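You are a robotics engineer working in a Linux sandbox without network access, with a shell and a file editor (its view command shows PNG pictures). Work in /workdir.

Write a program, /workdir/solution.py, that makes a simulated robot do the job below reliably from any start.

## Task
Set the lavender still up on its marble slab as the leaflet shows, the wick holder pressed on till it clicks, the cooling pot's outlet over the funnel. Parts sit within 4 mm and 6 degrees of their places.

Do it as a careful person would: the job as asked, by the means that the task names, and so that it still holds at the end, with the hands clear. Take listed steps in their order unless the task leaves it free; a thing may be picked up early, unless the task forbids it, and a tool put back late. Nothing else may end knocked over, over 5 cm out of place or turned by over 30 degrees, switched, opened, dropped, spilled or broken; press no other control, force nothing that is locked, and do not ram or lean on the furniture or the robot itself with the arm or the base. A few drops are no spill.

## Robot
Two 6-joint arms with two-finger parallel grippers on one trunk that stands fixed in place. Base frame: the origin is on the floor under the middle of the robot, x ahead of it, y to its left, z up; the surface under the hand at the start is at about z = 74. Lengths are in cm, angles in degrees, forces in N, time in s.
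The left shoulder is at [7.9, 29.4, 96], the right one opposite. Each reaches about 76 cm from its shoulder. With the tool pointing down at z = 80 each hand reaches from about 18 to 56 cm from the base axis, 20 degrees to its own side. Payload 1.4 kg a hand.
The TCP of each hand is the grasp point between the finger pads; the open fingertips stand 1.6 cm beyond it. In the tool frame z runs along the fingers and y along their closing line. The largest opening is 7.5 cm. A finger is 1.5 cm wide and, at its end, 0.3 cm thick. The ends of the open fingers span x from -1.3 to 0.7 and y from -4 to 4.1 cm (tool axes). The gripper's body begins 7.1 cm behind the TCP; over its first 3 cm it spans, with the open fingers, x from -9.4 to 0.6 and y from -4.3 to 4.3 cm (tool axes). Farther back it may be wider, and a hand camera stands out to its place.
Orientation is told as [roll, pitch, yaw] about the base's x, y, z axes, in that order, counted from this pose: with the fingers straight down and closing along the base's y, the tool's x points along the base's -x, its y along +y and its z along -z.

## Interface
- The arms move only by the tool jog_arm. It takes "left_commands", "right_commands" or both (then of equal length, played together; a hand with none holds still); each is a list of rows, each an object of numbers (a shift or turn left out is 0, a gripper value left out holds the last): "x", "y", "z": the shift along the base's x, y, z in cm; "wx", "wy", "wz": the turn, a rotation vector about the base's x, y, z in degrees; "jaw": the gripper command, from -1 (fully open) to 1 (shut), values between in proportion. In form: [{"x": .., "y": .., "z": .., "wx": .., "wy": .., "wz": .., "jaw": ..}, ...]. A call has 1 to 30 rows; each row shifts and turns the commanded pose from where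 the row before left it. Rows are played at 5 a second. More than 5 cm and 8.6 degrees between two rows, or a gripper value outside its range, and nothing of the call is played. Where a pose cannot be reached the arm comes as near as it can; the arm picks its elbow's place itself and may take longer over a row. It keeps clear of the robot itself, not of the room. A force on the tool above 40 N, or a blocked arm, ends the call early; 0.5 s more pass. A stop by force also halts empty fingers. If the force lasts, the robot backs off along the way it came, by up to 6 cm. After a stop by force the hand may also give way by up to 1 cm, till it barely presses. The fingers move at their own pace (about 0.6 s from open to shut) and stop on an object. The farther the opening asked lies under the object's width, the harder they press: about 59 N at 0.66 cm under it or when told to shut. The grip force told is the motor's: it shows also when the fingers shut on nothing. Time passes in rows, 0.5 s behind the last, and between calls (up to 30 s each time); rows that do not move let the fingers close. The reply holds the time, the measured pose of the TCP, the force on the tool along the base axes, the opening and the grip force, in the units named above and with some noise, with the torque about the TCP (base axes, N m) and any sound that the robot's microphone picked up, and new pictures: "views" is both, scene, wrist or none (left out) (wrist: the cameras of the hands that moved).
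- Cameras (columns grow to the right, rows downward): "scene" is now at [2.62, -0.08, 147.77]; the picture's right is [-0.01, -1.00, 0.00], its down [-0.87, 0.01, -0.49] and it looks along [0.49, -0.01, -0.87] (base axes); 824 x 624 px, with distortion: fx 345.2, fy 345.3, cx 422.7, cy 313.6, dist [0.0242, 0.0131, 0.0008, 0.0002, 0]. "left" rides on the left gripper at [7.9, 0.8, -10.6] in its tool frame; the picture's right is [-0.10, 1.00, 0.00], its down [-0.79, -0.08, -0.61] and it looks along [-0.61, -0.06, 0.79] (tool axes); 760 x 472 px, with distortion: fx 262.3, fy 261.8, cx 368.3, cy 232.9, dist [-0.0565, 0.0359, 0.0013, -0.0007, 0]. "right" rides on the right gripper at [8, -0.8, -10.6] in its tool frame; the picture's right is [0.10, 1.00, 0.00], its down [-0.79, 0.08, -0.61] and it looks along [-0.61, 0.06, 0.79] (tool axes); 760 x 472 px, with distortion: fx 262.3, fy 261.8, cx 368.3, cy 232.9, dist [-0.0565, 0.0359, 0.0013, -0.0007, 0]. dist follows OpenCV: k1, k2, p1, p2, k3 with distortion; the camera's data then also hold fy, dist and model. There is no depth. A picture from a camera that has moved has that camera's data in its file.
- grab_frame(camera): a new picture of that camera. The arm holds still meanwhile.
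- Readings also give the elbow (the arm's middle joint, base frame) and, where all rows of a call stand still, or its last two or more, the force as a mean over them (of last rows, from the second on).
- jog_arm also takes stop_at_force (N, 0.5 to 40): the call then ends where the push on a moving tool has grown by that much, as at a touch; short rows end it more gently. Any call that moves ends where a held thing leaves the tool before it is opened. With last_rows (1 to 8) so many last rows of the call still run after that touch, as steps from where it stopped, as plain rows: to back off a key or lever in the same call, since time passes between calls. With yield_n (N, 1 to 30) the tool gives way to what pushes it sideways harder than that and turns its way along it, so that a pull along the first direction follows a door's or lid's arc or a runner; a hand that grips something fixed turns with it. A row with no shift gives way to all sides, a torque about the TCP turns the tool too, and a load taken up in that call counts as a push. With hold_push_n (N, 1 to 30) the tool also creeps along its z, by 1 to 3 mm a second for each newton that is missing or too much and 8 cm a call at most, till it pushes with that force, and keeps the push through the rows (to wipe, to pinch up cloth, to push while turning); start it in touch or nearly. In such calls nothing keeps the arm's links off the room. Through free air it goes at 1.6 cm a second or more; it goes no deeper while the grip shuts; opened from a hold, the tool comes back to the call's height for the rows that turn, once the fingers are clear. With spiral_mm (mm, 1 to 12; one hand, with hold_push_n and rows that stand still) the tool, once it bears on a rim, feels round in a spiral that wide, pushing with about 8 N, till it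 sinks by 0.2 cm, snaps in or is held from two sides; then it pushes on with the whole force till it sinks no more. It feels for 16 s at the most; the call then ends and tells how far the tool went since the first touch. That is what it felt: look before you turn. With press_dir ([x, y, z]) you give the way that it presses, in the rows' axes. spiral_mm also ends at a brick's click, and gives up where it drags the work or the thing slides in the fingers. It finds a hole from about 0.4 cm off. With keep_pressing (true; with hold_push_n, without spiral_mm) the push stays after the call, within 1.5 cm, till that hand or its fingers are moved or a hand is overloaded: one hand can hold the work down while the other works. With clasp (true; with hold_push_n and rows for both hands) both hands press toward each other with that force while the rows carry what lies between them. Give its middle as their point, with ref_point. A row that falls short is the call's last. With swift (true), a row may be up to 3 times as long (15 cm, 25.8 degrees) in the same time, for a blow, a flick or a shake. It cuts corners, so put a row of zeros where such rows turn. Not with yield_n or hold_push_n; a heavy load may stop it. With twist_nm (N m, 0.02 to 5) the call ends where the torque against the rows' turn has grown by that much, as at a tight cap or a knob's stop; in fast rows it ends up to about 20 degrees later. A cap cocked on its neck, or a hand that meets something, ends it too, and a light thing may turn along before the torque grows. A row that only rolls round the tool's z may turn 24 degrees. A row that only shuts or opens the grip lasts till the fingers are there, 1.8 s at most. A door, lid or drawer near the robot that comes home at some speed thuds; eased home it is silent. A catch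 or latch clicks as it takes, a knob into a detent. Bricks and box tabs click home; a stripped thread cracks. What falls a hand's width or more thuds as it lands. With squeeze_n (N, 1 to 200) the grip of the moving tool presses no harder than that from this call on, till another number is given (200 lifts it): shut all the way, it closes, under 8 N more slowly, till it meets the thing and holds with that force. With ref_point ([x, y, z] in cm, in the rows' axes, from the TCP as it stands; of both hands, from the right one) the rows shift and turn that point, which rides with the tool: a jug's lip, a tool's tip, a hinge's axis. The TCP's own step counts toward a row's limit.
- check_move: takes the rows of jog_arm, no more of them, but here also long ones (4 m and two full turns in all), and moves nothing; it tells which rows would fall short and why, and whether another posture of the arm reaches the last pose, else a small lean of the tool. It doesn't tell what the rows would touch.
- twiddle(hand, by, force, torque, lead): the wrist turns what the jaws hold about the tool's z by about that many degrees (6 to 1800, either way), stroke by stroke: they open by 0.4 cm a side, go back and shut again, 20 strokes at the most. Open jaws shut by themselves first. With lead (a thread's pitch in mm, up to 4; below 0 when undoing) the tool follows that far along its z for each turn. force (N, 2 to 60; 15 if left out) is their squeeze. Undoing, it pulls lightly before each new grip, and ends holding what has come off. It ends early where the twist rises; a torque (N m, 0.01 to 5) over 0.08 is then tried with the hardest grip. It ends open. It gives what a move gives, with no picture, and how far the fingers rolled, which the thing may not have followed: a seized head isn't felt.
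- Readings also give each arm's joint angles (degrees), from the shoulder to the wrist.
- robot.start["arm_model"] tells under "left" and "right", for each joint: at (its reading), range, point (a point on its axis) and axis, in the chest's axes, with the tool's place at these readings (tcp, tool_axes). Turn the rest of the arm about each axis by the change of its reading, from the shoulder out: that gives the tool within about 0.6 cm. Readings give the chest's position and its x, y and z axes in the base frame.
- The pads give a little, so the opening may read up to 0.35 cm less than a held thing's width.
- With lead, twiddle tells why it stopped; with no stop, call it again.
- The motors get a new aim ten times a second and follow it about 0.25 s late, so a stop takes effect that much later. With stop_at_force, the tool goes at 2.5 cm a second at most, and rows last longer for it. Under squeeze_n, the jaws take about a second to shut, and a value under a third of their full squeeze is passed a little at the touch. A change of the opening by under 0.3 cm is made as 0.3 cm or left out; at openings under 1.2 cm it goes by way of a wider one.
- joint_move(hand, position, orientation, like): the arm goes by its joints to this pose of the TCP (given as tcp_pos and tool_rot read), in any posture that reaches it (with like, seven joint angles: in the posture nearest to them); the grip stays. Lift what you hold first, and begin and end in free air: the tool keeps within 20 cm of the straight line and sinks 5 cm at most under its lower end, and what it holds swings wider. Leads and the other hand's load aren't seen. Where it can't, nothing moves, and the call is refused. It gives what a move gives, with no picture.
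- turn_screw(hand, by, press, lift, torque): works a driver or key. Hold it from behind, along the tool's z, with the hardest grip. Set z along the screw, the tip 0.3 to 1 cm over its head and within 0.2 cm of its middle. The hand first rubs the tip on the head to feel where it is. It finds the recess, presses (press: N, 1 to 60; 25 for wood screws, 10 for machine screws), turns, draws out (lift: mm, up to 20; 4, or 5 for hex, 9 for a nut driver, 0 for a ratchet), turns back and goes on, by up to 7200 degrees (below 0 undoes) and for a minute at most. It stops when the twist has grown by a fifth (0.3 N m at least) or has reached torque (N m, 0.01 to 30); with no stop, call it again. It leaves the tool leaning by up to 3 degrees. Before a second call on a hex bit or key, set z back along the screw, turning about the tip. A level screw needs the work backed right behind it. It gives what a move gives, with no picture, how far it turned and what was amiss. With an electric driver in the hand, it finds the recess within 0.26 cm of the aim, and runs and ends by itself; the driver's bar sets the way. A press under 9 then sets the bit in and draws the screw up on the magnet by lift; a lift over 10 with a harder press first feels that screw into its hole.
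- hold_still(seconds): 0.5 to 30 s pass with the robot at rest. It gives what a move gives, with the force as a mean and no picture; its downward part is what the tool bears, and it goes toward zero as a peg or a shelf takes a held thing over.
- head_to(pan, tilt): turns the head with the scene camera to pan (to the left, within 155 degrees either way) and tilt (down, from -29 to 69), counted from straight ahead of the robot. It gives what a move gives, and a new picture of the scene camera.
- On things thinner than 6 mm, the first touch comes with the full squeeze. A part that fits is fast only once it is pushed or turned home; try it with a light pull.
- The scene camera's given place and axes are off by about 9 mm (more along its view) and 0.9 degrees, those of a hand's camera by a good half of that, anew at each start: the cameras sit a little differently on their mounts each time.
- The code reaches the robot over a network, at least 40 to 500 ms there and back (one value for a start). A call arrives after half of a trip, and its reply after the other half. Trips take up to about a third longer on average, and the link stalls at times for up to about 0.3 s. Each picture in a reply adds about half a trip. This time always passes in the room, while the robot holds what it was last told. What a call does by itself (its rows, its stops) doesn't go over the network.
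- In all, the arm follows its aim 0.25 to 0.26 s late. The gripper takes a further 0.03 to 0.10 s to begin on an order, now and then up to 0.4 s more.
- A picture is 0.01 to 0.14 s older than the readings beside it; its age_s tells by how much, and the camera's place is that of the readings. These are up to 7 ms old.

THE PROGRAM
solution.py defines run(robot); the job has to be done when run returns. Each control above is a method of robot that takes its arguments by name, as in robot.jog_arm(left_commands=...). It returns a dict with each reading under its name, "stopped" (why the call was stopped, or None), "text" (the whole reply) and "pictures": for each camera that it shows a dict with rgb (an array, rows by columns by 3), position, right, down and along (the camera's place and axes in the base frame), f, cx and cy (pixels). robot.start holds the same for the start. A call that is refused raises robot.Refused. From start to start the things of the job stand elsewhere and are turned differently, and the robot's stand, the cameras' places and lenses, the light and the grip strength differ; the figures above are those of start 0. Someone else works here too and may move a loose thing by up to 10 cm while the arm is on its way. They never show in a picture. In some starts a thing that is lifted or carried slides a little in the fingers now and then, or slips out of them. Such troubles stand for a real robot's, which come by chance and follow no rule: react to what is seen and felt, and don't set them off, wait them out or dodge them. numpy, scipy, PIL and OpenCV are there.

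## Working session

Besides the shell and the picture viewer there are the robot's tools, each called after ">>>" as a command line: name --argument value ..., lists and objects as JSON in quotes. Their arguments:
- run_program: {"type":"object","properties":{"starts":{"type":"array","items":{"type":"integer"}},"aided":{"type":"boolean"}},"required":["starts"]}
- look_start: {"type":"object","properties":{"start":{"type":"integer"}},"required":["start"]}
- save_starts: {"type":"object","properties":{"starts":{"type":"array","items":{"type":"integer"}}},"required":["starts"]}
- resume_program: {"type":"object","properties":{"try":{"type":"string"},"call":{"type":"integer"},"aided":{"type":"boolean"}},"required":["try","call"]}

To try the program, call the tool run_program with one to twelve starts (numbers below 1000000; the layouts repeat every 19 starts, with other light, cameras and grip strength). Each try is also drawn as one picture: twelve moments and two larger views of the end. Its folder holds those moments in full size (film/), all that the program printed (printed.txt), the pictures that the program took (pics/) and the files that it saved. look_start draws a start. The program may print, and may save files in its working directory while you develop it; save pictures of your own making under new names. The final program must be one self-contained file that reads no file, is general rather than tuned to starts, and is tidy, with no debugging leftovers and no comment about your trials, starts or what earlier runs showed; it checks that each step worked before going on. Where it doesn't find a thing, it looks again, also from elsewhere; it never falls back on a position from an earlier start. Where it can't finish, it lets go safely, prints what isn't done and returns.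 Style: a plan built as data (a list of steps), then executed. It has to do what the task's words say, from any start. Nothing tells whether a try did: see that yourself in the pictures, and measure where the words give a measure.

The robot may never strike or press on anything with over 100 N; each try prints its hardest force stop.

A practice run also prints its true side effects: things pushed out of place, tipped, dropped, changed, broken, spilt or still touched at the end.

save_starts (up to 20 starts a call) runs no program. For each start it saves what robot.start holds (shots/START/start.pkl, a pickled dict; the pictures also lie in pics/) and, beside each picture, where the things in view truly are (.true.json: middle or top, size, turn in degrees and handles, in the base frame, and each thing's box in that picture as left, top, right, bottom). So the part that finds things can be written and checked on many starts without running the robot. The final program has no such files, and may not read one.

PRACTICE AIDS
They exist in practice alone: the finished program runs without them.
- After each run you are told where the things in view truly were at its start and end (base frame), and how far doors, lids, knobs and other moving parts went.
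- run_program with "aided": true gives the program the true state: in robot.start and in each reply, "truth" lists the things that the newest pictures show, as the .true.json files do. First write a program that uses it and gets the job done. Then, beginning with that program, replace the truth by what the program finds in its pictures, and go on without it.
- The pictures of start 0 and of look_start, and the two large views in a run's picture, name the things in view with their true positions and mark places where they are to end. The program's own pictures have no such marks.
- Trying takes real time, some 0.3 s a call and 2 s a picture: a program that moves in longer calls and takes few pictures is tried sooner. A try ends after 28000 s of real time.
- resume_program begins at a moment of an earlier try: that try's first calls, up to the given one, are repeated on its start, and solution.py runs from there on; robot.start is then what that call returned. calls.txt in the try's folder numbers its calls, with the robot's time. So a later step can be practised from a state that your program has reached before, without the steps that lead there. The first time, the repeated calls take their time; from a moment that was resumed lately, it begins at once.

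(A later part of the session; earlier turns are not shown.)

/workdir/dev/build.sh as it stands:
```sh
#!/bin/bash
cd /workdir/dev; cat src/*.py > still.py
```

```bash
cd /workdir/dev && cat src/80_job.py
```

```text
# ------------------------------------------------------------------------------------ the job

# Tool poses from which the left hand surveys its side of the table: x, y, z, azimuth, pitch.
VANTAGES = [(38, 26, 101, -20, 10), (49, 40, 97, 35, 30), (43, 6, 99, -55, 35), (33, 22, 95, 25, -10)]
# The spaces that the arms keep out of as long as the slab or the leaflet has not been seen.
UNSEEN = {"slab": Part("table", [Block("table", (26, -60, TABLE), (90, 60, TABLE + 13))]),
          "leaflet": Part("table", [Block("table", (60, -45, TABLE), (90, 45, TABLE + 30))])}
# How far from the middle of its seat a part is lowered, try after try.
SEEKING = [(0, 0, 0), (0, 0, 0), (0.25, 0, 0), (-0.25, 0, 0), (0, 0.25, 0), (0, -0.25, 0)]
SHOVED = spreads((1.0, 1.0, 0), 0)
SETTLED = spreads(0.3, (5, 5, 2))
PATIENCE = 8


class Job:
    """Works through the plan with both arms, one at a time."""

    def __init__(self, robot):
        self.robot, self.scene, self.random = robot, Scene(), np.random.default_rng(0)
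        self.arms = {hand: Arm(robot, self.scene, hand) for hand in SIDES}
        self.done, self.fallen, self.transfer = [], set(), None

    # Moving about.

    def held(self, arm):
        return next((name for name in self.scene.things if self.scene.carriers[name] == arm.hand), None)

    def room(self, arm, opening):
        held = self.held(arm)
        load = apply(self.scene.frames[held], KIT[held].skin) if held else np.zeros((0, 3))
        things = self.scene.placed(held) + [(UNSEEN[name], np.eye(4)) for name in self.scene.missing if name in UNSEEN]
        return Room(self.scene, arm.hand, things, opening, load, self.arms[OTHER[arm.hand]].joints)

    def go(self, arm, posture, opening=None, look=False):
        """Takes an arm, with what it holds, to a posture along a free route."""
        if not self.held(arm):
            arm.catch_up()
        route = self.room(arm, max(arm.opening, opening or 0)).route(arm.joints, posture, self.random)
        arm.travel(*route, opening=opening, look=look)

    def park(self, arm):
        if abs(arm.joints - PARKED[arm.hand]).max() > 4:
            self.go(arm, PARKED[arm.hand])

    # Looking.

    def is_gone(self, name, found):
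        """Whether a thing that ought to be in plain view is not there."""
        return found.outline.share > 0.6 and found.quality < 0.15 and self.scene.presence(name, found) < 0.2

    def lose(self, name):
        """Forgets where a part is; it will be looked for, standing or lying."""
        self.fallen.add(name)
        for each in ("pipe", "pipe rest") if name in ("pipe", "pipe rest") else (name,):
            if each == name or not (self.scene.carriers[each] or each in self.built):
                self.scene.lose(each)

    @property
    def built(self):
        return {name for step in self.done for name in (step.part, step.onto)}

    def study(self, arm, name, doubt):
        """Learns from the picture that came with the arm's last move; returns the named part's fit."""
        camera = arm.hand + " camera"
        fits = self.scene.see(self.scene.view(camera, arm.reply["pictures"][arm.hand]), camera, {name: doubt})
        for other in fits.keys() - self.built - {name}:
            if self.is_gone(other, fits[other]):
                self.lose(other)
        return fits.get(name)

    def sight(self, arm, name, doubt):
        """Studies the last picture, which has to show the named part unless that is hidden."""
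        found = self.study(arm, name, doubt)
        if name not in self.scene.things or found and self.scene.presence(name, found) < 0.38:
            self.lose(name)
            raise Trouble(f"the {name} is not where it should be")

    def watch(self, arm, tilt=2.5):
        """Studies the last picture for how the held part lies in the fingers."""
        name, step = self.held(arm), self.transfer.step
        if not self.grips(arm):
            raise Trouble(f"the {name} has slipped out")
        self.scene.doubt(name, self.scene.slip(name, 0.02, 0.025, 0.5, 0.3))
        self.study(arm, name, self.scene.slip(name, 0.5, (0.2, 0.1, 0.2), 9, tilt))
        if step.onto in self.scene.missing:
            raise Trouble(f"the {step.onto} has been moved")

    def search(self, camera, picture):
        """Looks all over a picture for the missing parts."""
        scene, view = self.scene, self.scene.view(camera, picture)
        if scene.missing:
            known = {name: scene.frame(name) for name in scene.things}
            for name, frame in survey(view, scene.missing, known, self.fallen).items():
                scene.add(name, frame)
        return scene.see(view, camera)

    def search_from_head(self):
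        for arm in self.arms.values():
            self.park(arm)
        picture = self.robot.head_to(pan=0, tilt=57)["pictures"]["scene"]
        if "head" not in self.scene.frames:
            self.scene.put("head", View(picture).eye, spreads((0.7, 0.7, 0.9), 0.7))
        return self.search("head", picture)

    def tour(self, arm):
        """Takes a hand to each of its free vantages, and yields the pictures that it takes there."""
        side = SIDES[arm.hand]
        self.park(self.arms[OTHER[arm.hand]])
        for x, y, z, azimuth, pitch in VANTAGES:
            with suppress(Trouble):
                posture = arm.posture(pose((x, y * side, z), aim(float(azimuth * side), float(pitch))))
                if self.room(arm, WIDEST).gaps(posture[None])[1].min() > TRAVEL_GAP:
                    self.go(arm, posture, WIDEST, look=True)
                    yield arm.reply["pictures"][arm.hand]

    def find(self, needed):
        """Looks for the missing parts with the head, and then for the needed ones with the hands."""
        def lacking():
            return needed & {*self.scene.missing, *(name for name, plain in self.scene.unsure.items() if plain < 0.12)}

        if set(self.scene.missing) - {"leaflet"}:
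            self.search_from_head()
        for arm in self.arms.values():
            pictures = self.tour(arm)
            while lacking() and (picture := next(pictures, None)):
                self.search(arm.hand + " camera", picture)
        for name in needed.intersection(self.scene.missing):
            raise Trouble(f"the {name} is nowhere to be seen")

    def get_to_know(self):
        """Finds the parts, and the errors of each arm from how the table looks to its camera."""
        for arm in self.arms.values():
            self.scene.see_fingers(arm.hand, self.robot.start["pictures"][arm.hand])
        self.search_from_head()
        for arm in self.arms.values():
            for picture in self.tour(arm):
                self.scene.see_fingers(arm.hand, picture)
                self.search(arm.hand + " camera", picture)

    # Taking and giving.

    def grips(self, arm):
        return arm.opening > self.transfer.grip.width / 2.5

    def pick(self, arm):
        """Lines the open hand up with the part by sight, grips it and lifts it."""
        transfer, scene = self.transfer, self.scene
        name, grip = transfer.step.part, transfer.grip
        part, planned = KIT[name], scene.frame(name)

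        def tool(lift):
            return raised(scene.frame(name) @ transfer.tool, lift)

        self.park(self.arms[OTHER[arm.hand]])
        self.go(arm, arm.posture(tool(transfer.rise)), grip.opening, look=True)
        self.sight(arm, name, SHOVED)
        if norm(apply(scene.frame(name), part.skin) - apply(planned, part.skin)).max() > 1.2:
            raise Trouble(f"the {name} stands elsewhere than it seemed")
        arm.glide(tool(transfer.rise - 1), tool(0.7), look=True)
        self.sight(arm, name, SHOVED / 10)
        arm.glide(tool(0), stride=0.5)
        arm.trim(tool(0), PAD, np.array([1, 1.2, 0.8, 3, 3, 3]), 0.17, tries=3)
        arm.set_opening(0, squeeze_n=grip.squeeze)
        if not (self.grips(arm) and -0.5 < arm.opening - grip.width < 0.35):
            self.lose(name)
            raise Trouble(f"the fingers did not close on the {name} as they should")
        scene.hand_over(name, arm.hand)
        scene.unsure.pop(name, None)
        scene.doubt(name, scene.slip(name, 0, (0.05, 0.15, 0.05), 1, 1.5))
        arm.bear(part.weight, apply(scene.frames[name], part.middle)[0], doubt=0.25)
        arm.glide(raised(arm.tool, 1.2), raised(arm.tool, transfer.rise), look=True)
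        self.watch(arm, tilt=6)

    def carry(self, arm):
        """Takes the held part to above its seat; if it has shifted in the fingers on the way, plans anew."""
        step = self.transfer.step
        for _ in range(3):
            landing = Landing(arm, self.transfer)
            if np.isinf(landing.cost):
                raise Trouble(f"the {step.part} hangs so that it can't be put in its place")
            planned = landing.tool(0)
            self.go(arm, arm.posture(landing.tool(step.approach)), look=True)
            self.watch(arm)
            if norm(motion_between(planned, landing.tool(0)) * (1, 1, 1, 15, 15, 15)) < 1.3:
                break
        return landing

    def lower(self, arm, landing):
        """Lines the held part up just above its seat and lowers it; tells whether it went in."""
        step = landing.step
        arm.glide(landing.tool(step.approach - 0.7), landing.tool(step.depth + 0.6), look=True)
        arm.bear(arm.load, arm.load_point)
        self.watch(arm)
        landing.trim(step.depth + 0.35, 0.11, 4)
        for lift in np.arange(step.depth - 0.9, 0.8, -2.0):
            arm.glide(landing.tool(lift), stride=0.5)
            if landing.height > lift + 0.5:
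                return False
            landing.trim(lift, 0.15, 2)
        arm.glide(landing.tool(0), stride=0.5, look=True)
        self.watch(arm)
        if step.clicks:
            return self.press(arm, landing)
        if landing.height > 0.15:
            arm.glide(landing.tool(-0.2), stride=0.5)
        return landing.height < np.clip(0.45 * step.depth, 0.28, 0.6)

    def press(self, arm, landing):
        """Presses the held part down, ever harder, till it clicks; then takes the push back."""
        resting, home, load = arm.joints, raised(arm.tool, -landing.height), arm.load
        with suppress(Trouble):
            for force in (8, 13, 17, 21, 25, 29, 33, 37):
                if not arm.clicked:
                    arm.push(resting, force, self.scene.frames[landing.name][:3, 3])
        arm.bear(load)
        arm.follow(np.array([arm.posture(home) if arm.clicked else resting] * 2))
        return arm.clicked

    def place(self, arm):
        """Puts the held part into its seat, lets it go and looks at it."""
        landing = self.carry(arm)
        for aside in SEEKING:
            landing.aside = aside
            if self.lower(arm, landing):
                break
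            arm.glide(raised(arm.tool, landing.step.approach - 0.7 - landing.height))
        else:
            raise Trouble(f"the {landing.name} does not go into its seat")
        self.release(arm)
        self.sight(arm, landing.name, SETTLED)

    def release(self, arm):
        """Lets the held part rest in its seat, opens and draws the hand up."""
        scene, step = self.scene, self.transfer.step
        scene.hand_over(step.part, None)
        scene.doubt(step.part, spreads((0.1, 0.1, 0.15), (2, 2, 0.5 * bool(KIT[step.part].period))))
        goal = seat(scene, step)
        yaw, play = heading((goal if step.also else scene.frame(step.part))[:3, 0]), 0.15 if step.onto else 5
        scene.tie(step.part, step.onto, standing(goal[:3, 3], yaw),
                  spreads((play, play, 0.05), (0.5, 0.5, 0.7 if step.also else 10)))
        if arm.load > 0.5:
            arm.push(arm.joints, 0, arm.load_point)
        arm.bear(0)
        arm.set_opening(self.transfer.grip.opening)
        arm.glide(raised(arm.tool, self.transfer.rise), look=True)

    # Mishaps.

    def withdraw(self, arm):
        """Opens an empty hand, or one that can't help letting go, and lifts it as far as it easily goes."""
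        if self.held(arm):
            self.lose(self.held(arm))
        arm.bear(0)
        arm.set_opening(max(arm.opening, self.transfer.grip.opening))
        lifts = [raised(arm.tool, lift) for lift in (11, 8, 5, 3, 1.5)]
        for tool in islice((tool for tool in lifts if joint_room(self.scene.posture(arm.hand, tool)) > 2), 1):
            arm.glide(tool)

    def set_down(self, arm):
        """Puts the held part on a free place, from where it can be gripped anew."""
        stops = islice(stopovers(self.scene, self.held(arm), self.random), 30)
        landings = [Landing(arm, replace(self.transfer, step=stop)) for stop in stops]
        if not landings:
            raise Trouble(f"there is no room for the {self.held(arm)}")
        self.transfer = min(landings, key=lambda landing: landing.cost).transfer
        arm.glide(raised(arm.tool, 1.5))
        self.place(arm)

    def recover(self):
        """Leaves the working hand empty and in free air."""
        arm = self.arms[self.transfer.hand]
        if not (self.held(arm) and self.grips(arm)):
            self.withdraw(arm)
        elif self.transfer.step.clicks and arm.clicked:
            self.release(arm)
        else:
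            self.set_down(arm)
        self.transfer = None

    def leave(self):
        """Puts down what is still held, if need be just where it is, and takes the hands away."""
        with suppress(Trouble):
            if self.transfer:
                self.recover()
        for arm in self.arms.values():
            with suppress(Trouble):
                if self.held(arm):
                    gap = apply(self.scene.frame(self.held(arm)), KIT[self.held(arm)].skin)[:, 2].min() - TABLE
                    with suppress(Trouble):
                        arm.jog([{"z": -gap / 20}] * 20, stop_at_force=15)
                    arm.catch_up()
                    self.withdraw(arm)
                self.park(arm)

    # The plan.

    def is_done(self, step):
        """Whether a part has clicked home or, for the others, sits upright in the middle of its seat."""
        if step.clicks:
            return any(arm.clicked for arm in self.arms.values())
        if {step.part, step.onto} - set(self.scene.things) or self.scene.carriers[step.part]:
            return False
        frame, goal, part = self.scene.frame(step.part), seat(self.scene, step), KIT[step.part]
        turn = wrapped(heading(frame[:3, 0]) - heading(goal[:3, 0]), part.period or 1)
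        off = apply(frame, part.feet) - apply(goal, part.feet)
        return norm(off[:, :2]).max() < 0.38 and abs(off[:, 2]).max() < 0.35 and max(lean(frame), abs(turn)) < 4.5

    def carry_out(self, step):
        """Does one step of the plan, going on from wherever a mishap leaves its part."""
        for arm in self.arms.values():
            arm.clicked = False
        for _ in range(PATIENCE):
            try:
                if self.transfer:
                    self.recover()
                if not self.is_done(step):
                    self.find({step.part, step.onto})
                    self.transfer = next_transfer(self.scene, step, self.random)
                    self.pick(self.arms[self.transfer.hand])
                    self.place(self.arms[self.transfer.hand])
                    self.transfer = None
                if self.is_done(step):
                    self.done.append(step)
                    return
            except Trouble as trouble:
                print(f"Trouble with the {step.part}: {trouble}.")
        raise Trouble(f"the {step.part} does not get to its place")

    def inspect(self):
        """Takes a last look at the whole still, and strikes off the steps whose parts are gone."""
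        fits = self.search_from_head()
        self.done = [step for step in self.done if not (step.part in fits and self.is_gone(step.part, fits[step.part]))]


def run(robot):
    job = Job(robot)
    try:
        job.get_to_know()
        for step in PLAN:
            job.carry_out(step)
        job.inspect()
    except (Trouble, robot.Refused, np.linalg.LinAlgError) as trouble:
        print(f"Stopped: {trouble}.")
        job.leave()
    undone = [f"{step.part} onto {step.onto}" for step in PLAN if step not in job.done]
    print("Not done: " + ", ".join(undone) + "." if undone else "The still is set up.")
```

```bash
cd /workdir/dev && cat logger.py && cat lg.py && cat fake.py
```

```text
"""dev wrapper: runs still.run and logs"""
import sys,os,time,pickle,copy,traceback,cv2,numpy as np
import still as S
from lay import NAMES
def run(robot):
    t0=time.time(); f=open('log.pkl','wb'); st={'truth':{}, 'n':0,'step':'','pic':None}
    def put(*e): pickle.dump(e,f); f.flush()
    def truth(r):
        T={NAMES[t['name']]:t for t in r.get('truth',None) or [] if t['name'] in NAMES}; st['truth']=T; return T
    class Spy:
        Refused=robot.Refused; start=robot.start
        def __getattr__(s,name):
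            def call(**k):
                r=getattr(robot,name)(**k); st['n']+=1; st['time']=r.get('time')
                put('call',st['n'],st['step'],name,k,{a:b for a,b in r.items() if a not in('pictures','truth')},truth(r) if r.get('pictures') else None,time.time()-t0,sys._getframe(1).f_code.co_name,stack()); return r
            return call
    def stack(): return '/'.join(x.name for x in traceback.extract_stack() if x.filename.endswith('still.py') and x.name not in('run','jog','follow','play'))
    view,see,nt=S.Scene.view,S.Scene.see,S.next_transfer
    def view2(s,camera,picture): st['pic']=picture; return view(s,camera,picture)
    def see2(s,v,camera,doubts=None,*a,**k):
        before=pickle.dumps(s); fits=see(s,v,camera,doubts,*a,**k); p=dict(st['pic']); p['rgb']=cv2.imencode('.png',p['rgb'])[1]
        put('see',st['n'],st['step'],camera,p,before,doubts,{n:(x.quality,x.surprise,x.outline.share) for n,x in fits.items()},{n:s.frame(n) for n in list(s.frames)+list(S.SIDES)},st['truth'],stack()); return fits
    def nt2(scene,step,*a,**k):
        st['step']=step.part; t=nt(scene,step,*a,**k); put('plan',st['n'],step.part,t); return t
    S.Scene.view,S.Scene.see,S.next_transfer=view2,see2,nt2
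    fo=S.Arm.follow
    def fo2(a,postures,**k):
        q0,l0,lag=a.joints,a.load,a.lag; fo(a,postures,**k); put('follow',st['n'],st['step'],dict(h=a.hand,q0=q0,goal=postures[-1],q=a.joints,cmd=a.command,sense=a.sense,load0=l0,load=a.load,give=a.give(a.joints),lag=lag,stack=stack()))
    S.Arm.follow=fo2
    def pr(*a): put('print',st['n'],st['step'],' '.join(map(str,a))); print(f'[{st["n"]}]',*a)
    S.print=pr
    try: S.run(Spy())
    except Exception: print(traceback.format_exc())
    print('calls',st['n'],'sim',st.get('time'),'real',round(time.time()-t0))
from kitfit import *
import glob
def load(run):
    f=open(glob.glob(f'/workdir/runs/{run}/log.pkl')[0],'rb'); E=[]
    while True:
        try: E.append(pickle.load(f))
        except Exception: return E
def pic(e):
    p=dict(e[4]); p['rgb']=cv2.imdecode(p['rgb'],1); return p
def centre(n,F):
    k=KIT[n]; c={'pot':(1.93,0,3.75),'pipe':(6.75,0,4.75),'pipe rest':(6.75,-2.5,3.24),'slab':(0,0,1)}.get(n,(0,0,k.height/2)); return apply(F,np.array(c,float))[0]
def world_yaw(E):
    """yaw of the belief's frame against the true one, from the parts at the first pick"""
    T={}
    for e in E:
        if e[0]=='see':
            T={**e[9],**T}; F=e[8]
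            if e[2]=='wick holder': break
    N=[n for n in T if n in F and n not in('leaflet','burner','wick holder')]
    if len(N)<3: return np.eye(3)
    A=np.array([centre(n,F[n])[:2]@[1,1j] for n in N]); B=np.array([np.array(T[n]['centre'][:2])@[1,1j] for n in N])
    for _ in range(2):
        r=np.vdot(A-A.mean(),B-B.mean()); r/=abs(r); k=abs((A-A.mean())*r-B+B.mean())<1.5; A,B=(A[k],B[k]) if k.sum()>2 else (A,B)
    return about(UP,np.degrees(np.angle(r)))
def show(E,lo=0,hi=9999,calls=True):
    W=world_yaw(E)
    for e in E:
        if not lo<=e[1]<=hi: continue
        if e[0]=='call' and calls:
            _,n,step,name,k,r,T,rt,_,stack=e; h=k.get('hand') or ('left' if 'left_commands' in k else 'right'); rows=k.get(h+'_commands',[])
            extra=[l for l in r['text'].split('\n') if not re.match(r'(time|left_|right_|chest|head pan|picture|left joints|right joints|stops so far)',l)]
            print(f'{n} t{r["time"]:.0f} r{rt:.0f} {stack.split("/",1)[-1]} {len(rows)}r',{a:b for a,b in k.items() if a in('hold_push_n','squeeze_n')} or '',np.array(r[h+'_tcp_pos']),'F',np.round(r[h+'_ft_force']),'w',r[h+'_gripper_width'],' '.join(extra)[:300])
        if e[0]=='see':
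            _,n,step,cam,p,before,doubts,Q,F,T,stack=e; o=f'   see{n} '+' '.join(f'{a[:3]}{q*100:.0f}'+(f'/{s:.0f}' if s>6 else '') for a,(q,s,sh) in Q.items() if sh>.3 or a==step)
            st=next((s for s in PLAN if s.part==step),None)
            if st and step in T and step in F:
                ref=st.onto if st.onto in T and 'place' in stack else 'slab'
                if ref in T:
                    tr=np.array(T[step]['centre'])-T[ref]['centre']; es=W@(centre(step,F[step])-centre(ref,F[ref])); o+=f' | true-{ref[:3]} {tr} err {es-tr} tilt {T[step].get("tilt")}/{lean(F[step]):.1f}'
            print(o)
        if e[0]=='follow' and calls and e[3]['load']!=e[3]['load0']: print(f"   load {e[3]['load']:.2f}")
        if e[0]=='plan': t=e[3]; print(f'PLAN {e[2]} onto {t.step.onto} {t.hand} cost {t.cost:.1f} pitch {np.degrees(np.arccos(-t.tool[2,2])):.0f} turn {t.turn}')
        if e[0]=='print': print('PRINT',e[3])
if __name__=='__main__':
    show(load(sys.argv[1]),*[int(a) for a in sys.argv[2:]])
"""offline stand-in: friction model, mocked vision"""
from feas import *
import feas, time, traceback
PIC={k:{a:b for a,b in p.items()} for k,p in pickle.load(open('../shots/0/start.pkl','rb'))['pictures'].items()}
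class Fake:
    class Refused(Exception): pass
    def __init__(s,seed):
        s.rng=r=np.random.default_rng(seed); s.W=frames(L[seed%19]); st=pickle.load(open(f'../shots/{seed%19}/start.pkl','rb'))
        s.q={h:np.delete(st[h+'_joint angles'],2) for h in SIDES}; s.cmd={h:LINKAGES[h].tool(s.q[h]) for h in SIDES}; s.off={h:np.clip(r.normal(0,1.8,6),-4,4) for h in SIDES}
        s.mount={h:nudged(MOUNTS[h],r.normal(0,[.3]*3+[.003]*3)) for h in SIDES}; s.w={h:7.5 for h in SIDES}; s.held={h:None for h in SIDES}; s.t=0; s.pics=0; s.calls=0; s.low=(9,''); s.notes=[]; s.drops=list(r.choice([p.part for p in PLAN],int(os.environ.get('DROPS',0)),replace=False))
        s.head=View(PIC['scene']).eye; s.true_head=nudged(s.head,r.normal(0,[.5]*3+[.008]*3)); s.start=s.reply(SIDES)
    def tool(s,h): return LINKAGES[h].tool(s.q[h]+s.off[h])
    def reply(s,cams=()):
        s.calls+=1; s.t+=.7; R={'stopped':None,'text':'','time':s.t,'pictures':{}}
        for h in SIDES:
            T=LINKAGES[h].tool(s.q[h]); R[h+'_tcp_pos']=T[:3,3].round(2); R[h+'_tool_rot']=Rotation.from_matrix(T[:3,:3]@POINTING_DOWN).as_euler('xyz',degrees=True).round(1); R[h+'_gripper_width']=s.w[h]
            if s.held[h]: s.W[s.held[h][0]]=s.tool(h)@s.held[h][1]
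        for c in cams: s.pics+=1; R['pictures'][c]=dict(PIC[c],true=(s.true_head if c=='scene' else s.tool(c)@s.mount[c],dict(s.W),None if c=='scene' else s.tool(c)))
        return R
    def head_to(s,pan,tilt): return s.reply(['scene'])
    def hold_still(s,seconds): return s.reply()
    def joint_move(s,hand,position,orientation,like):
        s.cmd[hand]=pose(position,Rotation.from_euler('xyz',orientation,degrees=True).as_matrix()@POINTING_DOWN); return s.reply()
    def jog_arm(s,left_commands=None,right_commands=None,views=None,hold_push_n=None,**k):
        h='left' if left_commands else 'right'; rows=left_commands or right_commands; assert 1<=len(rows)<=30; lk=LINKAGES[h]; M=lk.weight_moments(s.q[h]); jit=s.rng.normal(0,JITTER); path=[]
        for r in rows:
            m=np.array([r.get(a,0) for a in ROW_KEYS]); assert norm(m[:3])<=5 and norm(m[3:])<=8.6; s.cmd[h]=nudged(s.cmd[h],m*np.repeat([1,np.pi/180],3)); c=lk.solve(s.cmd[h]); M=lk.weight_moments(c); c=c-SAG_PER_MOMENT*M; band=FRICTION_LAG+LAG_PER_MOMENT*abs(M)+jit; s.t+=.2
            if s.held[h] and np.isfinite(c).all(): c=c-KIT[s.held[h][0]].weight*np.degrees(lk.jacobian(c,apply(s.tool(h)@s.held[h][1],KIT[s.held[h][0]].middle)[0])[2])/100/STIFFNESS
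            assert np.isfinite(c).all()
            s.q[h]=np.clip(s.q[h],c-band,c+band); path.append(s.q[h]+s.off[h])
            if 'jaw' in r: s.jaw(h,(1-r['jaw'])*3.75)
            if s.held[h] and s.held[h][0] in s.drops and (s.tool(h)@s.held[h][1])[2,3]>s.W[s.held[h][0]][2,3]+3:
                n=s.held[h][0]; s.drops.remove(n); s.held[h]=None; s.w[h]=0; s.cmd={a:LINKAGES[a].tool(s.q[a]) for a in SIDES}
                if KIT[n].topples:
                    for _ in range(50):
                        F=standing(np.r_[s.W[n][:2,3]+s.rng.normal(0,1.5,2),74],s.rng.uniform(0,360))@KIT[n].resting(KIT[n].topples)
                        if all(KIT[m].distance(local(G,apply(F,KIT[n].skin))).min()>0 for m,G in s.W.items() if m!=n): s.W[n]=F; break
                R=s.reply(); R['stopped']='left the tool'; return R
        hd=s.held[h]; sc=S.Scene(); room=Room(sc,h,[(KIT[n],F) for n,F in s.W.items() if not(hd and n==hd[0])],s.w[h],other_posture=s.q[OTHER[h]]); g=room.gaps(np.array(path))[1]
        if g.min()<s.low[0]: s.low=(round(g.min(),2),np.unravel_index(g.argmin(),g.shape)[1].item(),s.now)
        if hold_push_n and hd: s.q[h]=lk.solve(raised(s.tool(h),s.W['burner'][2,3]+2.4-(s.tool(h)@hd[1])[2,3]))-s.off[h]; R=s.reply([h] if views else ()); R['text']='sound: a click'; return R
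        return s.reply([h] if views else ())
    def jaw(s,h,w):
        T=s.tool(h); s.t+=.5
        if w<.1 and not s.held[h]:
            for n,F in s.W.items():
                for g in KIT[n].grips:
                    p=local(F,apply(T,PAD+[0,-g.beside,0]))[0]
                    if norm(p[:2])<.6 and abs(p[2]-g.tips-.8)<.9:
                        rel=np.linalg.inv(T)@F; rel[1,3]-=local(T,apply(F,np.array([0,0,p[2]])))[0,1]+g.beside; s.held[h]=(n,rel); s.w[h]=g.width-.1; return
        if s.held[h]:
            if w<s.w[h]: return
            n=s.held[h][0]; F=T@s.held[h][1]; s.held[h]=None; z=74; e=None
            for st in PLAN+[PIPE_AT_REST]:
                a=apply(s.W[st.onto],np.array(st.seat))[0]
                if st.part==n and norm(a-F[:3,3])<1.5: z=a[2]; e=F[:3,3]-a
            if e is None or norm(e[:2])>.2 or abs(e[2])>.3: s.notes.append(f'{n}:{e if e is None else e.round(2)}')
            s.W[n]=standing((*F[:2,3],z),heading(F[:3,0]))
        s.w[h]=w
    now=''
class MockView(View):
    def __init__(s,p):
        s.true=p.get('true'); s.rgb=p['rgb']; s.dist=np.array(p['dist'],float); s.focal=np.array([p['f'],p['fy']]); s.centre=np.array([p['cx'],p['cy']])
        s.eye=pose(p['position'],Rotation.from_matrix(np.array([p['right'],p['down'],p['along']]).T).as_matrix()); s.tones=np.ones((472,760,1),np.float32); s.free=np.pad(np.ones(np.subtract(s.rgb.shape[:2],6),np.uint8),3)
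def mock_fit(view,part,expected,spread,others=()):
    eye,W,tool=view.true; F=tool if part is Fingers else W[next(n for n in KIT if KIT[n] is part)]; F=view.eye@np.linalg.inv(eye)@F
    if part is not Fingers and not part.period: F=F@standing((0,0,0),heading(local(F,expected[:3,1][None]+F[:3,3])[0])-90)
    o=Outline(view,part,expected,others)
    if not o.enough: return None
    J=o.drawn(expected)[2]; info=(J.T*o.weights*.5)@J; K=np.linalg.inv(spread+np.diag(np.repeat([.02,.002],3)**2)); z=motion_between(expected,F)
    d=np.linalg.solve(info+K,info@z+J.T@(np.sqrt(o.weights*.5)*np.random.normal(0,.7,len(J)))); su=d@K@d
    return Fit(nudged(expected,d),info,K@d,.55 if su<40 else .1,su,o)
def mock_survey(view,names,known,fallen=()):
    eye,W,_=view.true; out={}
    for n in names:
        F=W[n]; m=apply(F,KIT[n].mark); p=view.pixels(apply(view.eye@np.linalg.inv(eye),m)); out[n]=pose(view.meeting(p,m[0,2])[0]-m[0])@F
    return out
def mock_push(a,posture,force,point): a.bear(-force,point); a.clicked|=force>10
S.Arm.push=mock_push
S.View=MockView; S.fit=mock_fit; S.survey=mock_survey; S.turned_right=lambda v,n,f:(f,.3); S.Scene.presence=lambda s,n,f:f.quality
def one(seed):
    R=Fake(seed); t0=time.time(); out=[]; nt=S.next_transfer
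    def spy(scene,step,*a,**k):
        R.now=step.part; t=nt(scene,step,*a,**k); out.append(f'{step.part[:2]}{"" if t.step==step else "*"}{t.hand[0]}{np.degrees(np.arccos(-t.tool[2,2])):.0f}'+(f'({t.cost:.0f})' if t.cost>3.5 else '')); return t
    S.next_transfer=spy; S.print=lambda *a:out.append('['+' '.join(map(str,a))+']')
    try: S.run(R)
    except Exception: out.append(traceback.format_exc())
    S.next_transfer=nt
    return f'{seed} '+' '.join(out)+f' | sim {R.t:.0f} calls {R.calls} pics {R.pics} cpu {time.time()-t0:.0f} low {R.low} {R.notes}'
if __name__=='__main__':
    with Pool(2) as p:
        for r in p.imap(one,[int(a) for a in sys.argv[1:]]): print(r,flush=True)
```

```bash
cd /workdir/dev && sed -i 's/ turn {t.turn}//' lg.py && ./build.sh && python -c "import still"
```

```text
(no output)
```

>>> run_program --starts '[0,1,3,5]' --aided true

```text
start 0: the program ran to its end; ended at 612 s after 259 calls; force stops 0; side effects: none; picture: runs/013_start0/film.png
truly, at the start (base frame, cm): marble slab middle [42.3, -1.5, 75.0], turned -89.0 degrees; spirit burner middle [42.2, 45.5, 75.6], turned 84.0 degrees; iron trivet middle [46.1, 26.9, 76.9], turned 87.0 degrees; copper boiler middle [30.5, 38.3, 77.7], turned 32.0 degrees; copper column middle [34.1, 22.7, 76.8], turned 107.0 degrees; lavender sieve middle [56.4, 23.6, 77.0], turned 87.0 degrees; onion dome middle [57.9, 7.6, 77.3], turned 147.0 degrees; scent flask middle [33.2, -25.2, 76.5], turned -1.0 degrees; little funnel middle [30.2, -19.0, 75.4], turned 141.0 degrees; walnut pedestal middle [53.9, -3.6, 77.5], turned 4.0 degrees; cooling pot middle [44.4, -38.0, 77.7], turned 66.0 degrees; cooling coil middle [33.5, -42.2, 79.2], turned -99.0 degrees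; swan neck pipe middle [58.8, -37.1, 79.4], turned -89.0 degrees; still thermometer middle [60.8, -22.9, 75.1], turned 95.0 degrees; wick holder middle [32.1, 12.2, 74.9], turned -21.0 degrees; pipe holder middle [56.3, -37.2, 77.2], turned -89.0 degrees
truly, at the end (base frame, cm): marble slab middle [42.3, -1.5, 75.0], turned -89.0 degrees; iron trivet middle [42.2, 7.9, 78.3], turned 91.0 degrees; copper boiler middle [42.2, 7.9, 84.1], turned -98.0 degrees; copper column middle [42.2, 7.9, 89.4], turned 18.0 degrees; onion dome middle [42.3, 8.0, 94.6], turned 152.0 degrees; scent flask middle [42.4, -12.9, 77.9], turned 73.0 degrees; little funnel middle [42.4, -12.8, 80.6], turned 46.0 degrees; walnut pedestal middle [42.4, -5.6, 78.9], turned 30.0 degrees; cooling pot middle [42.5, -7.5, 85.5], turned -87.0 degrees; cooling coil middle [42.5, -5.6, 87.9], turned 21.0 degrees; swan neck pipe middle [42.4, 1.3, 96.7], turned -88.0 degrees; still thermometer middle [42.2, 8.1, 101.5], turned 156.0 degrees; pipe holder middle [56.3, -37.2, 77.2], turned -90.0 degrees
[142] Trouble with the flask: the flask is not where it should be.
[259] The still is set up.
calls 259 sim 612.0 real 2337

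start 1: the program ran to its end; ended at 573 s after 230 calls; force stops 0; side effects: none; picture: runs/013_start1/film.png
truly, at the start (base frame, cm): marble slab middle [43.8, -0.4, 75.0], turned -162.0 degrees; spirit burner middle [53.5, 33.5, 75.6], turned 15.0 degrees; iron trivet middle [33.1, 21.4, 76.9], turned 118.0 degrees; copper boiler middle [47.2, 22.1, 77.7], turned -84.0 degrees; copper column middle [45.0, 47.6, 76.8], turned 82.0 degrees; lavender sieve middle [44.0, 37.1, 77.0], turned -63.0 degrees; onion dome middle [66.6, 27.6, 77.3], turned 28.0 degrees; scent flask middle [44.5, -19.9, 76.5], turned -41.0 degrees; little funnel middle [55.4, -15.8, 75.4], turned -117.0 degrees; walnut pedestal middle [44.9, -35.1, 77.5], turned 31.0 degrees; cooling pot middle [32.3, -41.9, 77.7], turned 27.0 degrees; cooling coil middle [33.3, -20.9, 79.2], turned -58.0 degrees; swan neck pipe middle [60.8, -40.4, 79.4], turned -103.0 degrees; still thermometer middle [58.6, -22.8, 75.1], turned -125.0 degrees; wick holder middle [27.7, 39.4, 74.9], turned 93.0 degrees; pipe holder middle [58.3, -39.8, 77.2], turned -103.0 degrees
truly, at the end (base frame, cm): marble slab middle [43.8, -0.4, 75.0], turned -162.0 degrees; spirit burner middle [52.7, 2.3, 77.0], turned -29.0 degrees; iron trivet middle [52.6, 2.4, 78.3], turned -162.0 degrees; copper boiler middle [52.6, 2.4, 84.1], turned -57.0 degrees; copper column middle [52.5, 2.3, 89.4], turned -21.0 degrees; onion dome middle [52.6, 2.3, 94.6], turned -6.0 degrees; scent flask middle [32.9, -3.9, 77.9], turned -37.0 degrees; little funnel middle [32.9, -3.9, 80.6], turned -93.0 degrees; walnut pedestal middle [39.9, -1.7, 78.9], turned 22.0 degrees; cooling pot middle [38.1, -2.2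, 85.5], turned -161.0 degrees; cooling coil middle [39.9, -1.6, 87.9], turned -107.0 degrees; swan neck pipe middle [46.2, 0.3, 96.7], turned -162.0 degrees; still thermometer middle [52.7, 2.3, 101.5], turned -119.0 degrees; pipe holder middle [58.3, -39.8, 77.2], turned -103.0 degrees
[230] The still is set up.
calls 230 sim 572.8 real 2209

start 3: the program ran to its end; ended at 563 s after 215 calls; force stops 0; side effects: none; picture: runs/013_start3/film.png
truly, at the start (base frame, cm): marble slab middle [47.2, 3.2, 75.0], turned 5.0 degrees; spirit burner middle [62.1, 17.9, 75.6], turned 169.0 degrees; iron trivet middle [37.4, 17.8, 76.9], turned 90.0 degrees; copper boiler middle [51.7, 19.3, 77.7], turned -109.0 degrees; copper column middle [35.8, 30.6, 76.8], turned 55.0 degrees; lavender sieve middle [46.2, 47.9, 77.0], turned -63.0 degrees; onion dome middle [63.0, 31.7, 77.3], turned -84.0 degrees; scent flask middle [54.6, -17.0, 76.5], turned -62.0 degrees; little funnel middle [48.7, -52.3, 75.4], turned -66.0 degrees; walnut pedestal middle [37.8, -25.3, 77.5], turned -84.0 degrees; cooling pot middle [49.2, -32.7, 77.7], turned -94.0 degrees; cooling coil middle [38.7, -40.5, 79.2], turned -3.0 degrees; swan neck pipe middle [66.7, -40.7, 79.4], turned -104.0 degrees; still thermometer middle [60.4, -24.2, 75.1], turned -75.0 degrees; wick holder middle [47.7, 33.7, 74.9], turned -63.0 degrees
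truly, at the end (base frame, cm): marble slab middle [47.2, 3.2, 75.0], turned 5.0 degrees; iron trivet middle [38.0, 2.2, 78.3], turned 5.0 degrees; copper boiler middle [38.0, 2.2, 84.1], turned -143.0 degrees; copper column middle [38.0, 2.1, 89.4], turned 80.0 degrees; onion dome middle [38.0, 2.0, 94.6], turned -123.0 degrees; scent flask middle [58.6, 4.3, 78.2], turned -20.0 degrees; little funnel middle [48.7, -52.3, 75.4], turned -66.0 degrees; walnut pedestal middle [37.8, -25.3, 77.5], turned -84.0 degrees; cooling pot middle [49.2, -32.7, 77.7], turned -94.0 degrees; cooling coil middle [38.7, -40.5, 79.2], turned -3.0 degrees; swan neck pipe middle [66.7, -40.7, 79.4], turned -104.0 degrees; still thermometer middle [60.4, -24.2, 75.1], turned -75.0 degrees
[165] Trouble with the funnel: the funnel is not where it should be.
[172] Trouble with the funnel: the funnel is not where it should be.
[180] Trouble with the funnel: the funnel is not where it should be.
[185] Trouble with the funnel: no arm can take the funnel to its place.
[187] Trouble with the funnel: the funnel is not where it should be.
[195] Trouble with the funnel: the funnel is not where it should be.
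[203] Trouble with the funnel: the funnel is not where it should be.
[211] Trouble with the funnel: the funnel is not where it should be.
[211] Stopped: the funnel does not get to its place.
[215] Not done: funnel onto flask, pedestal onto slab, pot onto pedestal, coil onto pot, pipe onto dome, thermometer onto pipe.
calls 215 sim 563.1 real 1831

start 5: the program ran to its end; ended at 1081 s after 560 calls; force stops 0; side effects: none; picture: runs/013_start5/film.png
truly, at the start (base frame, cm): marble slab middle [48.9, -14.4, 75.0], turned 69.0 degrees; spirit burner middle [27.2, 2.1, 75.6], turned -141.0 degrees; iron trivet middle [29.6, -22.3, 76.9], turned -100.0 degrees; copper boiler middle [50.6, 10.0, 77.7], turned -168.0 degrees; copper column middle [35.0, 34.0, 76.8], turned -120.0 degrees; lavender sieve middle [29.6, 12.7, 77.0], turned -4.0 degrees; onion dome middle [67.3, 25.5, 77.3], turned -70.0 degrees; scent flask middle [56.8, -64.6, 76.5], turned 40.0 degrees; little funnel middle [33.0, -31.5, 75.4], turned -66.0 degrees; walnut pedestal middle [31.1, -46.8, 77.5], turned -163.0 degrees; cooling pot middle [41.7, -48.5, 77.7], turned -99.0 degrees; cooling coil middle [76.6, -46.0, 79.2], turned 150.0 degrees; swan neck pipe middle [58.5, -48.0, 79.4], turned -90.0 degrees; still thermometer middle [32.9, -58.5, 75.1], turned 150.0 degrees; wick holder middle [30.1, 21.5, 74.9], turned -138.0 degrees; pipe holder middle [56.0, -48.0, 77.2], turned -90.0 degrees
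truly, at the end (base frame, cm): marble slab middle [48.9, -14.3, 75.0], turned 69.0 degrees; spirit burner middle [45.7, -23.1, 77.0], turned 173.0 degrees; iron trivet middle [45.6, -23.2, 78.3], turned 159.0 degrees; copper boiler middle [45.7, -23.2, 84.1], turned -165.0 degrees; copper column middle [45.7, -23.2, 89.4], turned 118.0 degrees; onion dome middle [45.8, -23.2, 94.6], turned -111.0 degrees; scent flask middle [52.4, -3.4, 78.4], turned 70.0 degrees; little funnel middle [43.7, 8.3, 75.4], turned 7.0 degrees; walnut pedestal middle [31.1, -46.8, 77.5], turned -163.0 degrees; cooling pot middle [41.7, -48.5, 77.7], turned -99.0 degrees; cooling coil middle [76.6, -46.0, 79.2], turned 150.0 degrees; swan neck pipe middle [58.5, -48.0, 79.4], turned -90.0 degrees; still thermometer middle [32.9, -58.5, 75.1], turned 150.0 degrees; wick holder middle [45.7, -23.1, 78.8], turned -155.0 degrees; pipe holder middle [56.0, -48.0, 77.2], turned -90.0 degrees; spindle holder middle [37.5, 80.5, 76.2], turned -90.0 degrees
[277] Trouble with the funnel: the funnel does not go into its seat.
[316] Trouble with the funnel: the funnel is not where it should be.
[399] Trouble with the funnel: the funnel does not go into its seat.
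[434] Trouble with the funnel: the funnel does not go into its seat.
[470] Trouble with the funnel: the funnel does not go into its seat.
[505] Trouble with the funnel: the funnel does not go into its seat.
[549] Trouble with the funnel: the funnel does not go into its seat.
[549] Stopped: the funnel does not get to its place.
[560] Not done: funnel onto flask, pedestal onto slab, pot onto pedestal, coil onto pot, pipe onto dome, thermometer onto pipe.
calls 560 sim 1081.3 real 5014
```

```bash
cd /workdir/dev && export OMP_NUM_THREADS=1 OPENBLAS_NUM_THREADS=1; python lg.py 013_start3 135 190 | cut -c1-260; cat sv.py sz.py
```

```text
135 t353 r1225 place/lower/trim/trim 3r  [ 37.39   1.11 100.52] F [ 2. -1. -0.] w 2.27 
136 t356 r1236 place/lower/glide 6r  [37.33  1.14 99.22] F [ 2. -2.  1.] w 2.27 
   see136 sla56 boi52 col47 pip79 pip46 pot39 coi27 ped55 fun29 dom57 | true-col [0.  0.  5.2] err [-0.01 -0.02  0.08] tilt 1/0.2
137 t358 r1259 place/release/push 4r  [37.31  1.13 99.21] F [ 3. -2.  3.] w 2.27 
138 t359 r1265 place/release/set_opening 1r  [37.25  1.17 99.07] F [ 3. -3.  2.] w 4.37 
139 t362 r1271 place/release/glide 7r  [ 37.3    1.19 103.69] F [-3.  4. -3.] w 4.37 
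   see139 sla54 pip63 pip39 pot39 coi29 ped56 fun28 dom59 | true-col [ 0.  -0.1  5.2] err [ 0.03  0.09 -0.03] tilt 0/0.3
PLAN flask onto slab right cost 1.4 pitch 42
140 t364 r1277 pick/park/go/catch_up 0r  [ 37.31   1.18 103.71] F [-3.  4. -3.] w 4.37 
141 t368 r1285 pick/park/go/travel 16r  [ 25.07  47.94 100.15] F [3. 2. 2.] w 4.37 
142 t369 r1287 pick/go/catch_up 0r  [ 24.14 -47.86 100.3 ] F [-0.  1.  1.] w 7.5 
143 t374 r1296 pick/go/travel 16r  [ 53.75 -16.99  82.57] F [-0. -1.  2.] w 3.99 
   see143 pot37/9 pip61 pip39 the50 fla30 | true-sla [  7.4 -20.2   1.5] err [ 0.41 -0.26 -0.04] tilt 0/0.0
144 t377 r1303 pick/glide 7r  [ 54.34 -16.96  79.27] F [-1. -0.  2.] w 3.99 
   see144 pot31 pip62 pip51 the48 fla26 | true-sla [  7.4 -20.2   1.5] err [ 0.41 -0.24 -0.04] tilt 0/0.0
145 t379 r1309 pick/glide 4r  [ 54.51 -17.05  78.55] F [-3. -0.  2.] w 3.99 
146 t382 r1316 pick/set_opening 1r {'squeeze_n': 22} [ 54.77 -17.07  78.69] F [-3. -0.  3.] w 1.85 
147 t384 r1324 pick/glide 7r  [ 54.84 -17.08  83.19] F [-1. -1. -4.] w 1.85 
   load 0.64
   see147 pot38 pip65 pip42 the50 fla31 | true-sla [  7.6 -20.1   5.8] err [ 0.3  -0.28  0.01] tilt 1/0.3
148 t388 r1341 place/carry/go/travel 12r  [58.48  4.12 83.52] F [-4. -3.  0.] w 1.85 
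   load 0.58
   see148 sla33 fla37 | true-sla [11.4  0.9  6.1] err [ 0.29  0.15 -0.09] tilt 0/0.5
149 t391 r1351 place/lower/glide 5r  [58.25  4.07 81.31] F [1. 0. 1.] w 1.85 
   load 0.53
   see149 sla32 fla41 | true-sla [11.1  0.9  3.9] err [0.07 0.01 0.03] tilt 0/8.6
150 t394 r1361 place/lower/trim/trim 4r  [57.44  3.5  82.02] F [ 7.  3. -2.] w 1.85 
151 t396 r1366 place/lower/trim/trim 3r  [58.    4.16 80.57] F [-6. -4.  0.] w 1.85 
152 t397 r1370 place/lower/trim/trim 3r  [58.27  4.31 81.68] F [ 2.  1. -3.] w 1.85 
153 t399 r1376 place/lower/trim/trim 4r  [58.09  4.18 80.81] F [-4. -2.  1.] w 1.85 
154 t401 r1388 place/lower/glide 5r  [58.24  4.15 80.37] F [-1. -2.  4.] w 1.85 
   see154 sla27 fla33 | true-sla [11.4  1.1  3.2] err [ 0.08 -0.02 -0.03] tilt 9/0.1
155 t403 r1406 place/lower/glide 4r  [58.25  4.17 80.35] F [-2. -2.  6.] w 1.85 
156 t405 r1416 place/glide 5r  [58.43  4.2  82.33] F [ 0. -0. -4.] w 1.85 
157 t408 r1423 place/lower/glide 6r  [58.16  4.25 81.43] F [1. 1. 1.] w 1.85 
   see157 sla33 fla35 | true-sla [11.3  1.2  4.2] err [ 0.1   0.03 -0.02] tilt 9/0.5
158 t410 r1430 place/lower/trim/trim 3r  [58.1   4.17 81.08] F [-0. -1.  2.] w 1.85 
159 t412 r1440 place/lower/glide 5r  [58.34  4.04 80.44] F [-2. -1.  4.] w 1.85 
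   see159 sla32 fla40 | true-sla [11.3  1.2  3.2] err [ 0.15 -0.01 -0.28] tilt 9/2.4
160 t414 r1460 place/release/push 4r  [58.42  4.05 80.45] F [-0. -0.  6.] w 1.85 
161 t416 r1468 place/release/set_opening 1r  [58.41  4.04 80.42] F [-0.  2.  1.] w 3.95 
162 t418 r1475 place/release/glide 8r  [58.25  4.05 84.82] F [-0. -1. -3.] w 3.95 
   see162 fla40 | true-sla [11.4  1.1  3.2] err [ 0.18  0.22 -0.25] tilt 8/2.4
PLAN funnel onto flask right cost 1.5 pitch 42
163 t420 r1480 pick/go/catch_up 0r  [58.44  4.06 85.15] F [-2. -0. -3.] w 3.95 
164 t425 r1493 pick/go/travel 20r  [ 48.37 -52.92  81.42] F [ 4. -2. -2.] w 5.65 
   see164 pip65 pip19 pot31 the51 fun48/12 | true-sla [  1.5 -55.5   0.4] err [ 0.66 -0.32  0.09] tilt 0/0.0
165 t428 r1500 pick/glide 7r  [ 48.51 -52.4   77.59] F [ 0. -1.  2.] w 5.65 
   see165 pip67 pot44 pip35 the44 fun32 | true-sla [  1.5 -55.5   0.4] err [ 0.67 -0.32  0.1 ] tilt 0/0.0
PRINT Trouble with the funnel: the funnel is not where it should be.
166 t430 r1503 recover/withdraw/set_opening 1r  [ 48.49 -52.37  77.55] F [-0. -1.  2.] w 5.65 
167 t433 r1509 recover/withdraw/glide 11r  [ 48.5  -52.32  88.46] F [-0.  0. -2.] w 5.65 
168 t434 r1511 find/search_from_head/park/go/catch_up 0r  [ 48.5  -52.32  88.48] F [-1.  0. -3.] w 5.65 
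169 t438 r1517 find/search_from_head/park/go/travel 11r  [ 24.86 -47.97  99.96] F [ 0.  1. -3.] w 5.65 
170 t439 r1521 find/search_from_head 0r  [ 24.85 -47.97  99.98] F [ 1.  0. -4.] w 5.65 
   see170 sla62 pip66 pip53 boi61 pot47 coi39 tri46 dom56 ped62 fla44 fun46 the51 | true-sla [  1.5 -55.5   0.4] err [ 1.47 -1.88 -0.26] tilt 0/55.9
PLAN funnel onto  right cost 2.1 pitch 30
171 t444 r1532 pick/go/catch_up 0r  [ 24.88 -47.99 100.05] F [-0. -0. -3.] w 5.65 
172 t447 r1539 pick/go/travel 11r  [ 49.18 -52.6   80.49] F [-6.  2. -0.] w 5.65 
   see172 pip84 pip39 fun22 | true-sla [  1.5 -55.5   0.4] err [ 1.43 -1.87 -0.26] tilt 0/55.9
PRINT Trouble with the funnel: the funnel is not where it should be.
173 t449 r1542 recover/withdraw/set_opening 1r  [ 49.22 -52.61  80.5 ] F [-5.  2.  0.] w 5.65 
174 t452 r1547 recover/withdraw/glide 11r  [ 49.28 -52.62  91.61] F [ 0.  0. -3.] w 5.65 
175 t453 r1549 find/search_from_head/park/go/catch_up 0r  [ 49.29 -52.62  91.64] F [ 0. -1. -2.] w 5.65 
176 t456 r1554 find/search_from_head/park/go/travel 9r  [ 24.98 -47.97 100.08] F [ 3. -2.  2.] w 5.65 
177 t457 r1558 find/search_from_head 0r  [ 24.94 -47.95 100.08] F [ 2. -2.  1.] w 5.65 
   see177 sla63 pip66 pip53 boi64 pot44 coi40 tri43 dom56 ped67 fla44 fun49 the48 | true-sla [  1.5 -55.5   0.4] err [ 1.6  -1.81 -0.27] tilt 0/56.2
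PLAN funnel onto  right cost 3.5 pitch 30
178 t462 r1568 pick/go/catch_up 0r  [ 24.92 -47.91 100.07] F [ 2. -2.  1.] w 5.65 
179 t465 r1574 pick/go/travel 11r  [ 49.31 -52.89  80.44] F [-6.  2.  0.] w 5.65 
   see179 pip77 pip46 fun18 | true-sla [  1.5 -55.5   0.4] err [ 1.59 -1.81 -0.27] tilt 0/56.2
180 t468 r1581 pick/glide 7r  [ 49.29 -52.85  76.58] F [1. 0. 2.] w 5.65 
   see180 pip69 fun16 | true-sla [  1.5 -55.5   0.4] err [ 1.59 -1.81 -0.27] tilt 0/56.2
PRINT Trouble with the funnel: the funnel is not where it should be.
181 t469 r1585 recover/withdraw/set_opening 1r  [ 49.27 -52.83  76.54] F [ 0. -0.  2.] w 5.65 
182 t473 r1591 recover/withdraw/glide 12r  [ 49.27 -52.84  87.55] F [ 0. -1. -2.] w 5.65 
183 t474 r1592 find/search_from_head/park/go/catch_up 0r  [ 49.27 -52.84  87.58] F [ 0. -1. -3.] w 5.65 
184 t477 r1598 find/search_from_head/park/go/travel 9r  [ 25.09 -47.93  99.79] F [ 4. -3.  1.] w 5.65 
185 t478 r1602 find/search_from_head 0r  [ 25.08 -47.91  99.79] F [ 4. -2.  2.] w 5.65 
   see185 sla62 pip66 pip52 boi61 pot44 coi39 tri45 dom56 ped67 fla45 fun47 the49 | true-sla [  1.5 -55.5   0.4] err [ 1.53 -1.82 -0.27] tilt 0/56.2
PRINT Trouble with the funnel: no arm can take the funnel to its place.
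PLAN funnel onto  right cost 3.5 pitch 30
186 t485 r1621 pick/go/catch_up 0r  [ 24.91 -47.83  99.79] F [ 3. -2.  1.] w 5.65 
187 t488 r1628 pick/go/travel 11r  [ 49.24 -52.68  80.52] F [-6.  3.  1.] w 5.65 
   see187 pip85 pip44 fun23 | true-sla [  1.5 -55.5   0.4] err [ 1.52 -1.82 -0.27] tilt 0/56.2
PRINT Trouble with the funnel: the funnel is not where it should be.
188 t490 r1633 recover/withdraw/set_opening 1r  [ 49.28 -52.69  80.53] F [-6.  3.  0.] w 5.65 
189 t493 r1638 recover/withdraw/glide 11r  [ 49.3  -52.67  91.53] F [ 0.  1. -3.] w 5.65 
190 t494 r1641 find/search_from_head/park/go/catch_up 0r  [ 49.29 -52.67  91.56] F [ 1.  1. -2.] w 5.65 
from lg import *
def draw(e,names=None,crop=None,k=1.0):
    p=pic(e); v=View(p); F=e[8]; v.eye=F[e[3]]; im=(255*(p['rgb']/255)**.75).astype('uint8'); im=cv2.resize(im,None,fx=k,fy=k,interpolation=cv2.INTER_CUBIC)
    if e[3]!='head': h=e[3].split()[0]; v.mask_fingers(F[h],pickle.loads(e[5]).openings[h])
    for n in F:
        if n in KIT and (names is None or n in names):
            o=Outline(v,KIT[n],F[n],[(KIT[m],F[m]) for m in F if m in KIT and m!=n])
            if len(o.rows):
                for q in o.drawn(F[n])[0]: cv2.circle(im,tuple(int(x) for x in ((q+.5)*k-.5)*16),12,(0,255,0),-1,cv2.LINE_AA,4)
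    if crop: im=im[int(crop[1]*k):int(crop[3]*k),int(crop[0]*k):int(crop[2]*k)]
    im=np.ascontiguousarray(im[::-1,::-1] if e[3]!='head' else im); cv2.putText(im,f'{e[1]} {e[2]}',(5,18),0,.55,(255,255,0),1); return im
if __name__=='__main__':
    ims=[]; C={}
    for a in sys.argv[1:]:
        run,ns=a.split(':'); E=load(run)
        for n in ns.split(','):
            for e in E:
                if e[0]=='see' and e[1]==int(n.rstrip('wn')): ims.append(cv2.resize(draw(e,() if 'n' in n else None),(560,420),interpolation=cv2.INTER_AREA) if 'w' in n or e[3]=='head' else draw(e,() if 'n' in n else None,crop=(168,40,568,340),k=1.4))
    save('../pics/a.png',ims,3 if len(ims)>4 else 2)
from sv import *
def zoom(e,name,dots=True,n=370):
    sc=pickle.loads(e[5]); p=pic(e); v=View(p); F=e[8]; v.eye=F[e[3]]
    if e[3]!='head': h=e[3].split()[0]; v.mask_fingers(F[h],sc.openings[h])
    im=overlay(v,KIT[name],F[name],[(KIT[m],F[m]) for m in F if m in KIT and m!=name],n,dots); cv2.putText(im,f'{e[1]} {e[7].get(name,(0,))[0]:.2f}',(5,18),0,.55,(255,255,0),1); return im
if __name__=='__main__':
    ims=[]
    for a in sys.argv[2:]:
        run,ns=a.split(':'); E=load(run)
        for n in ns.split(','):
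            ims+=[zoom(e,sys.argv[1],'n' not in n) for e in E if e[0]=='see' and e[1]==int(n.rstrip('n'))]
    save('../pics/a.png',ims,4)
```

```bash
cd /workdir/dev && export OMP_NUM_THREADS=1 OPENBLAS_NUM_THREADS=1; python sz.py flask 013_start3:144,148,149,149n,154,154n,159,162
```

```text
(no output)
```

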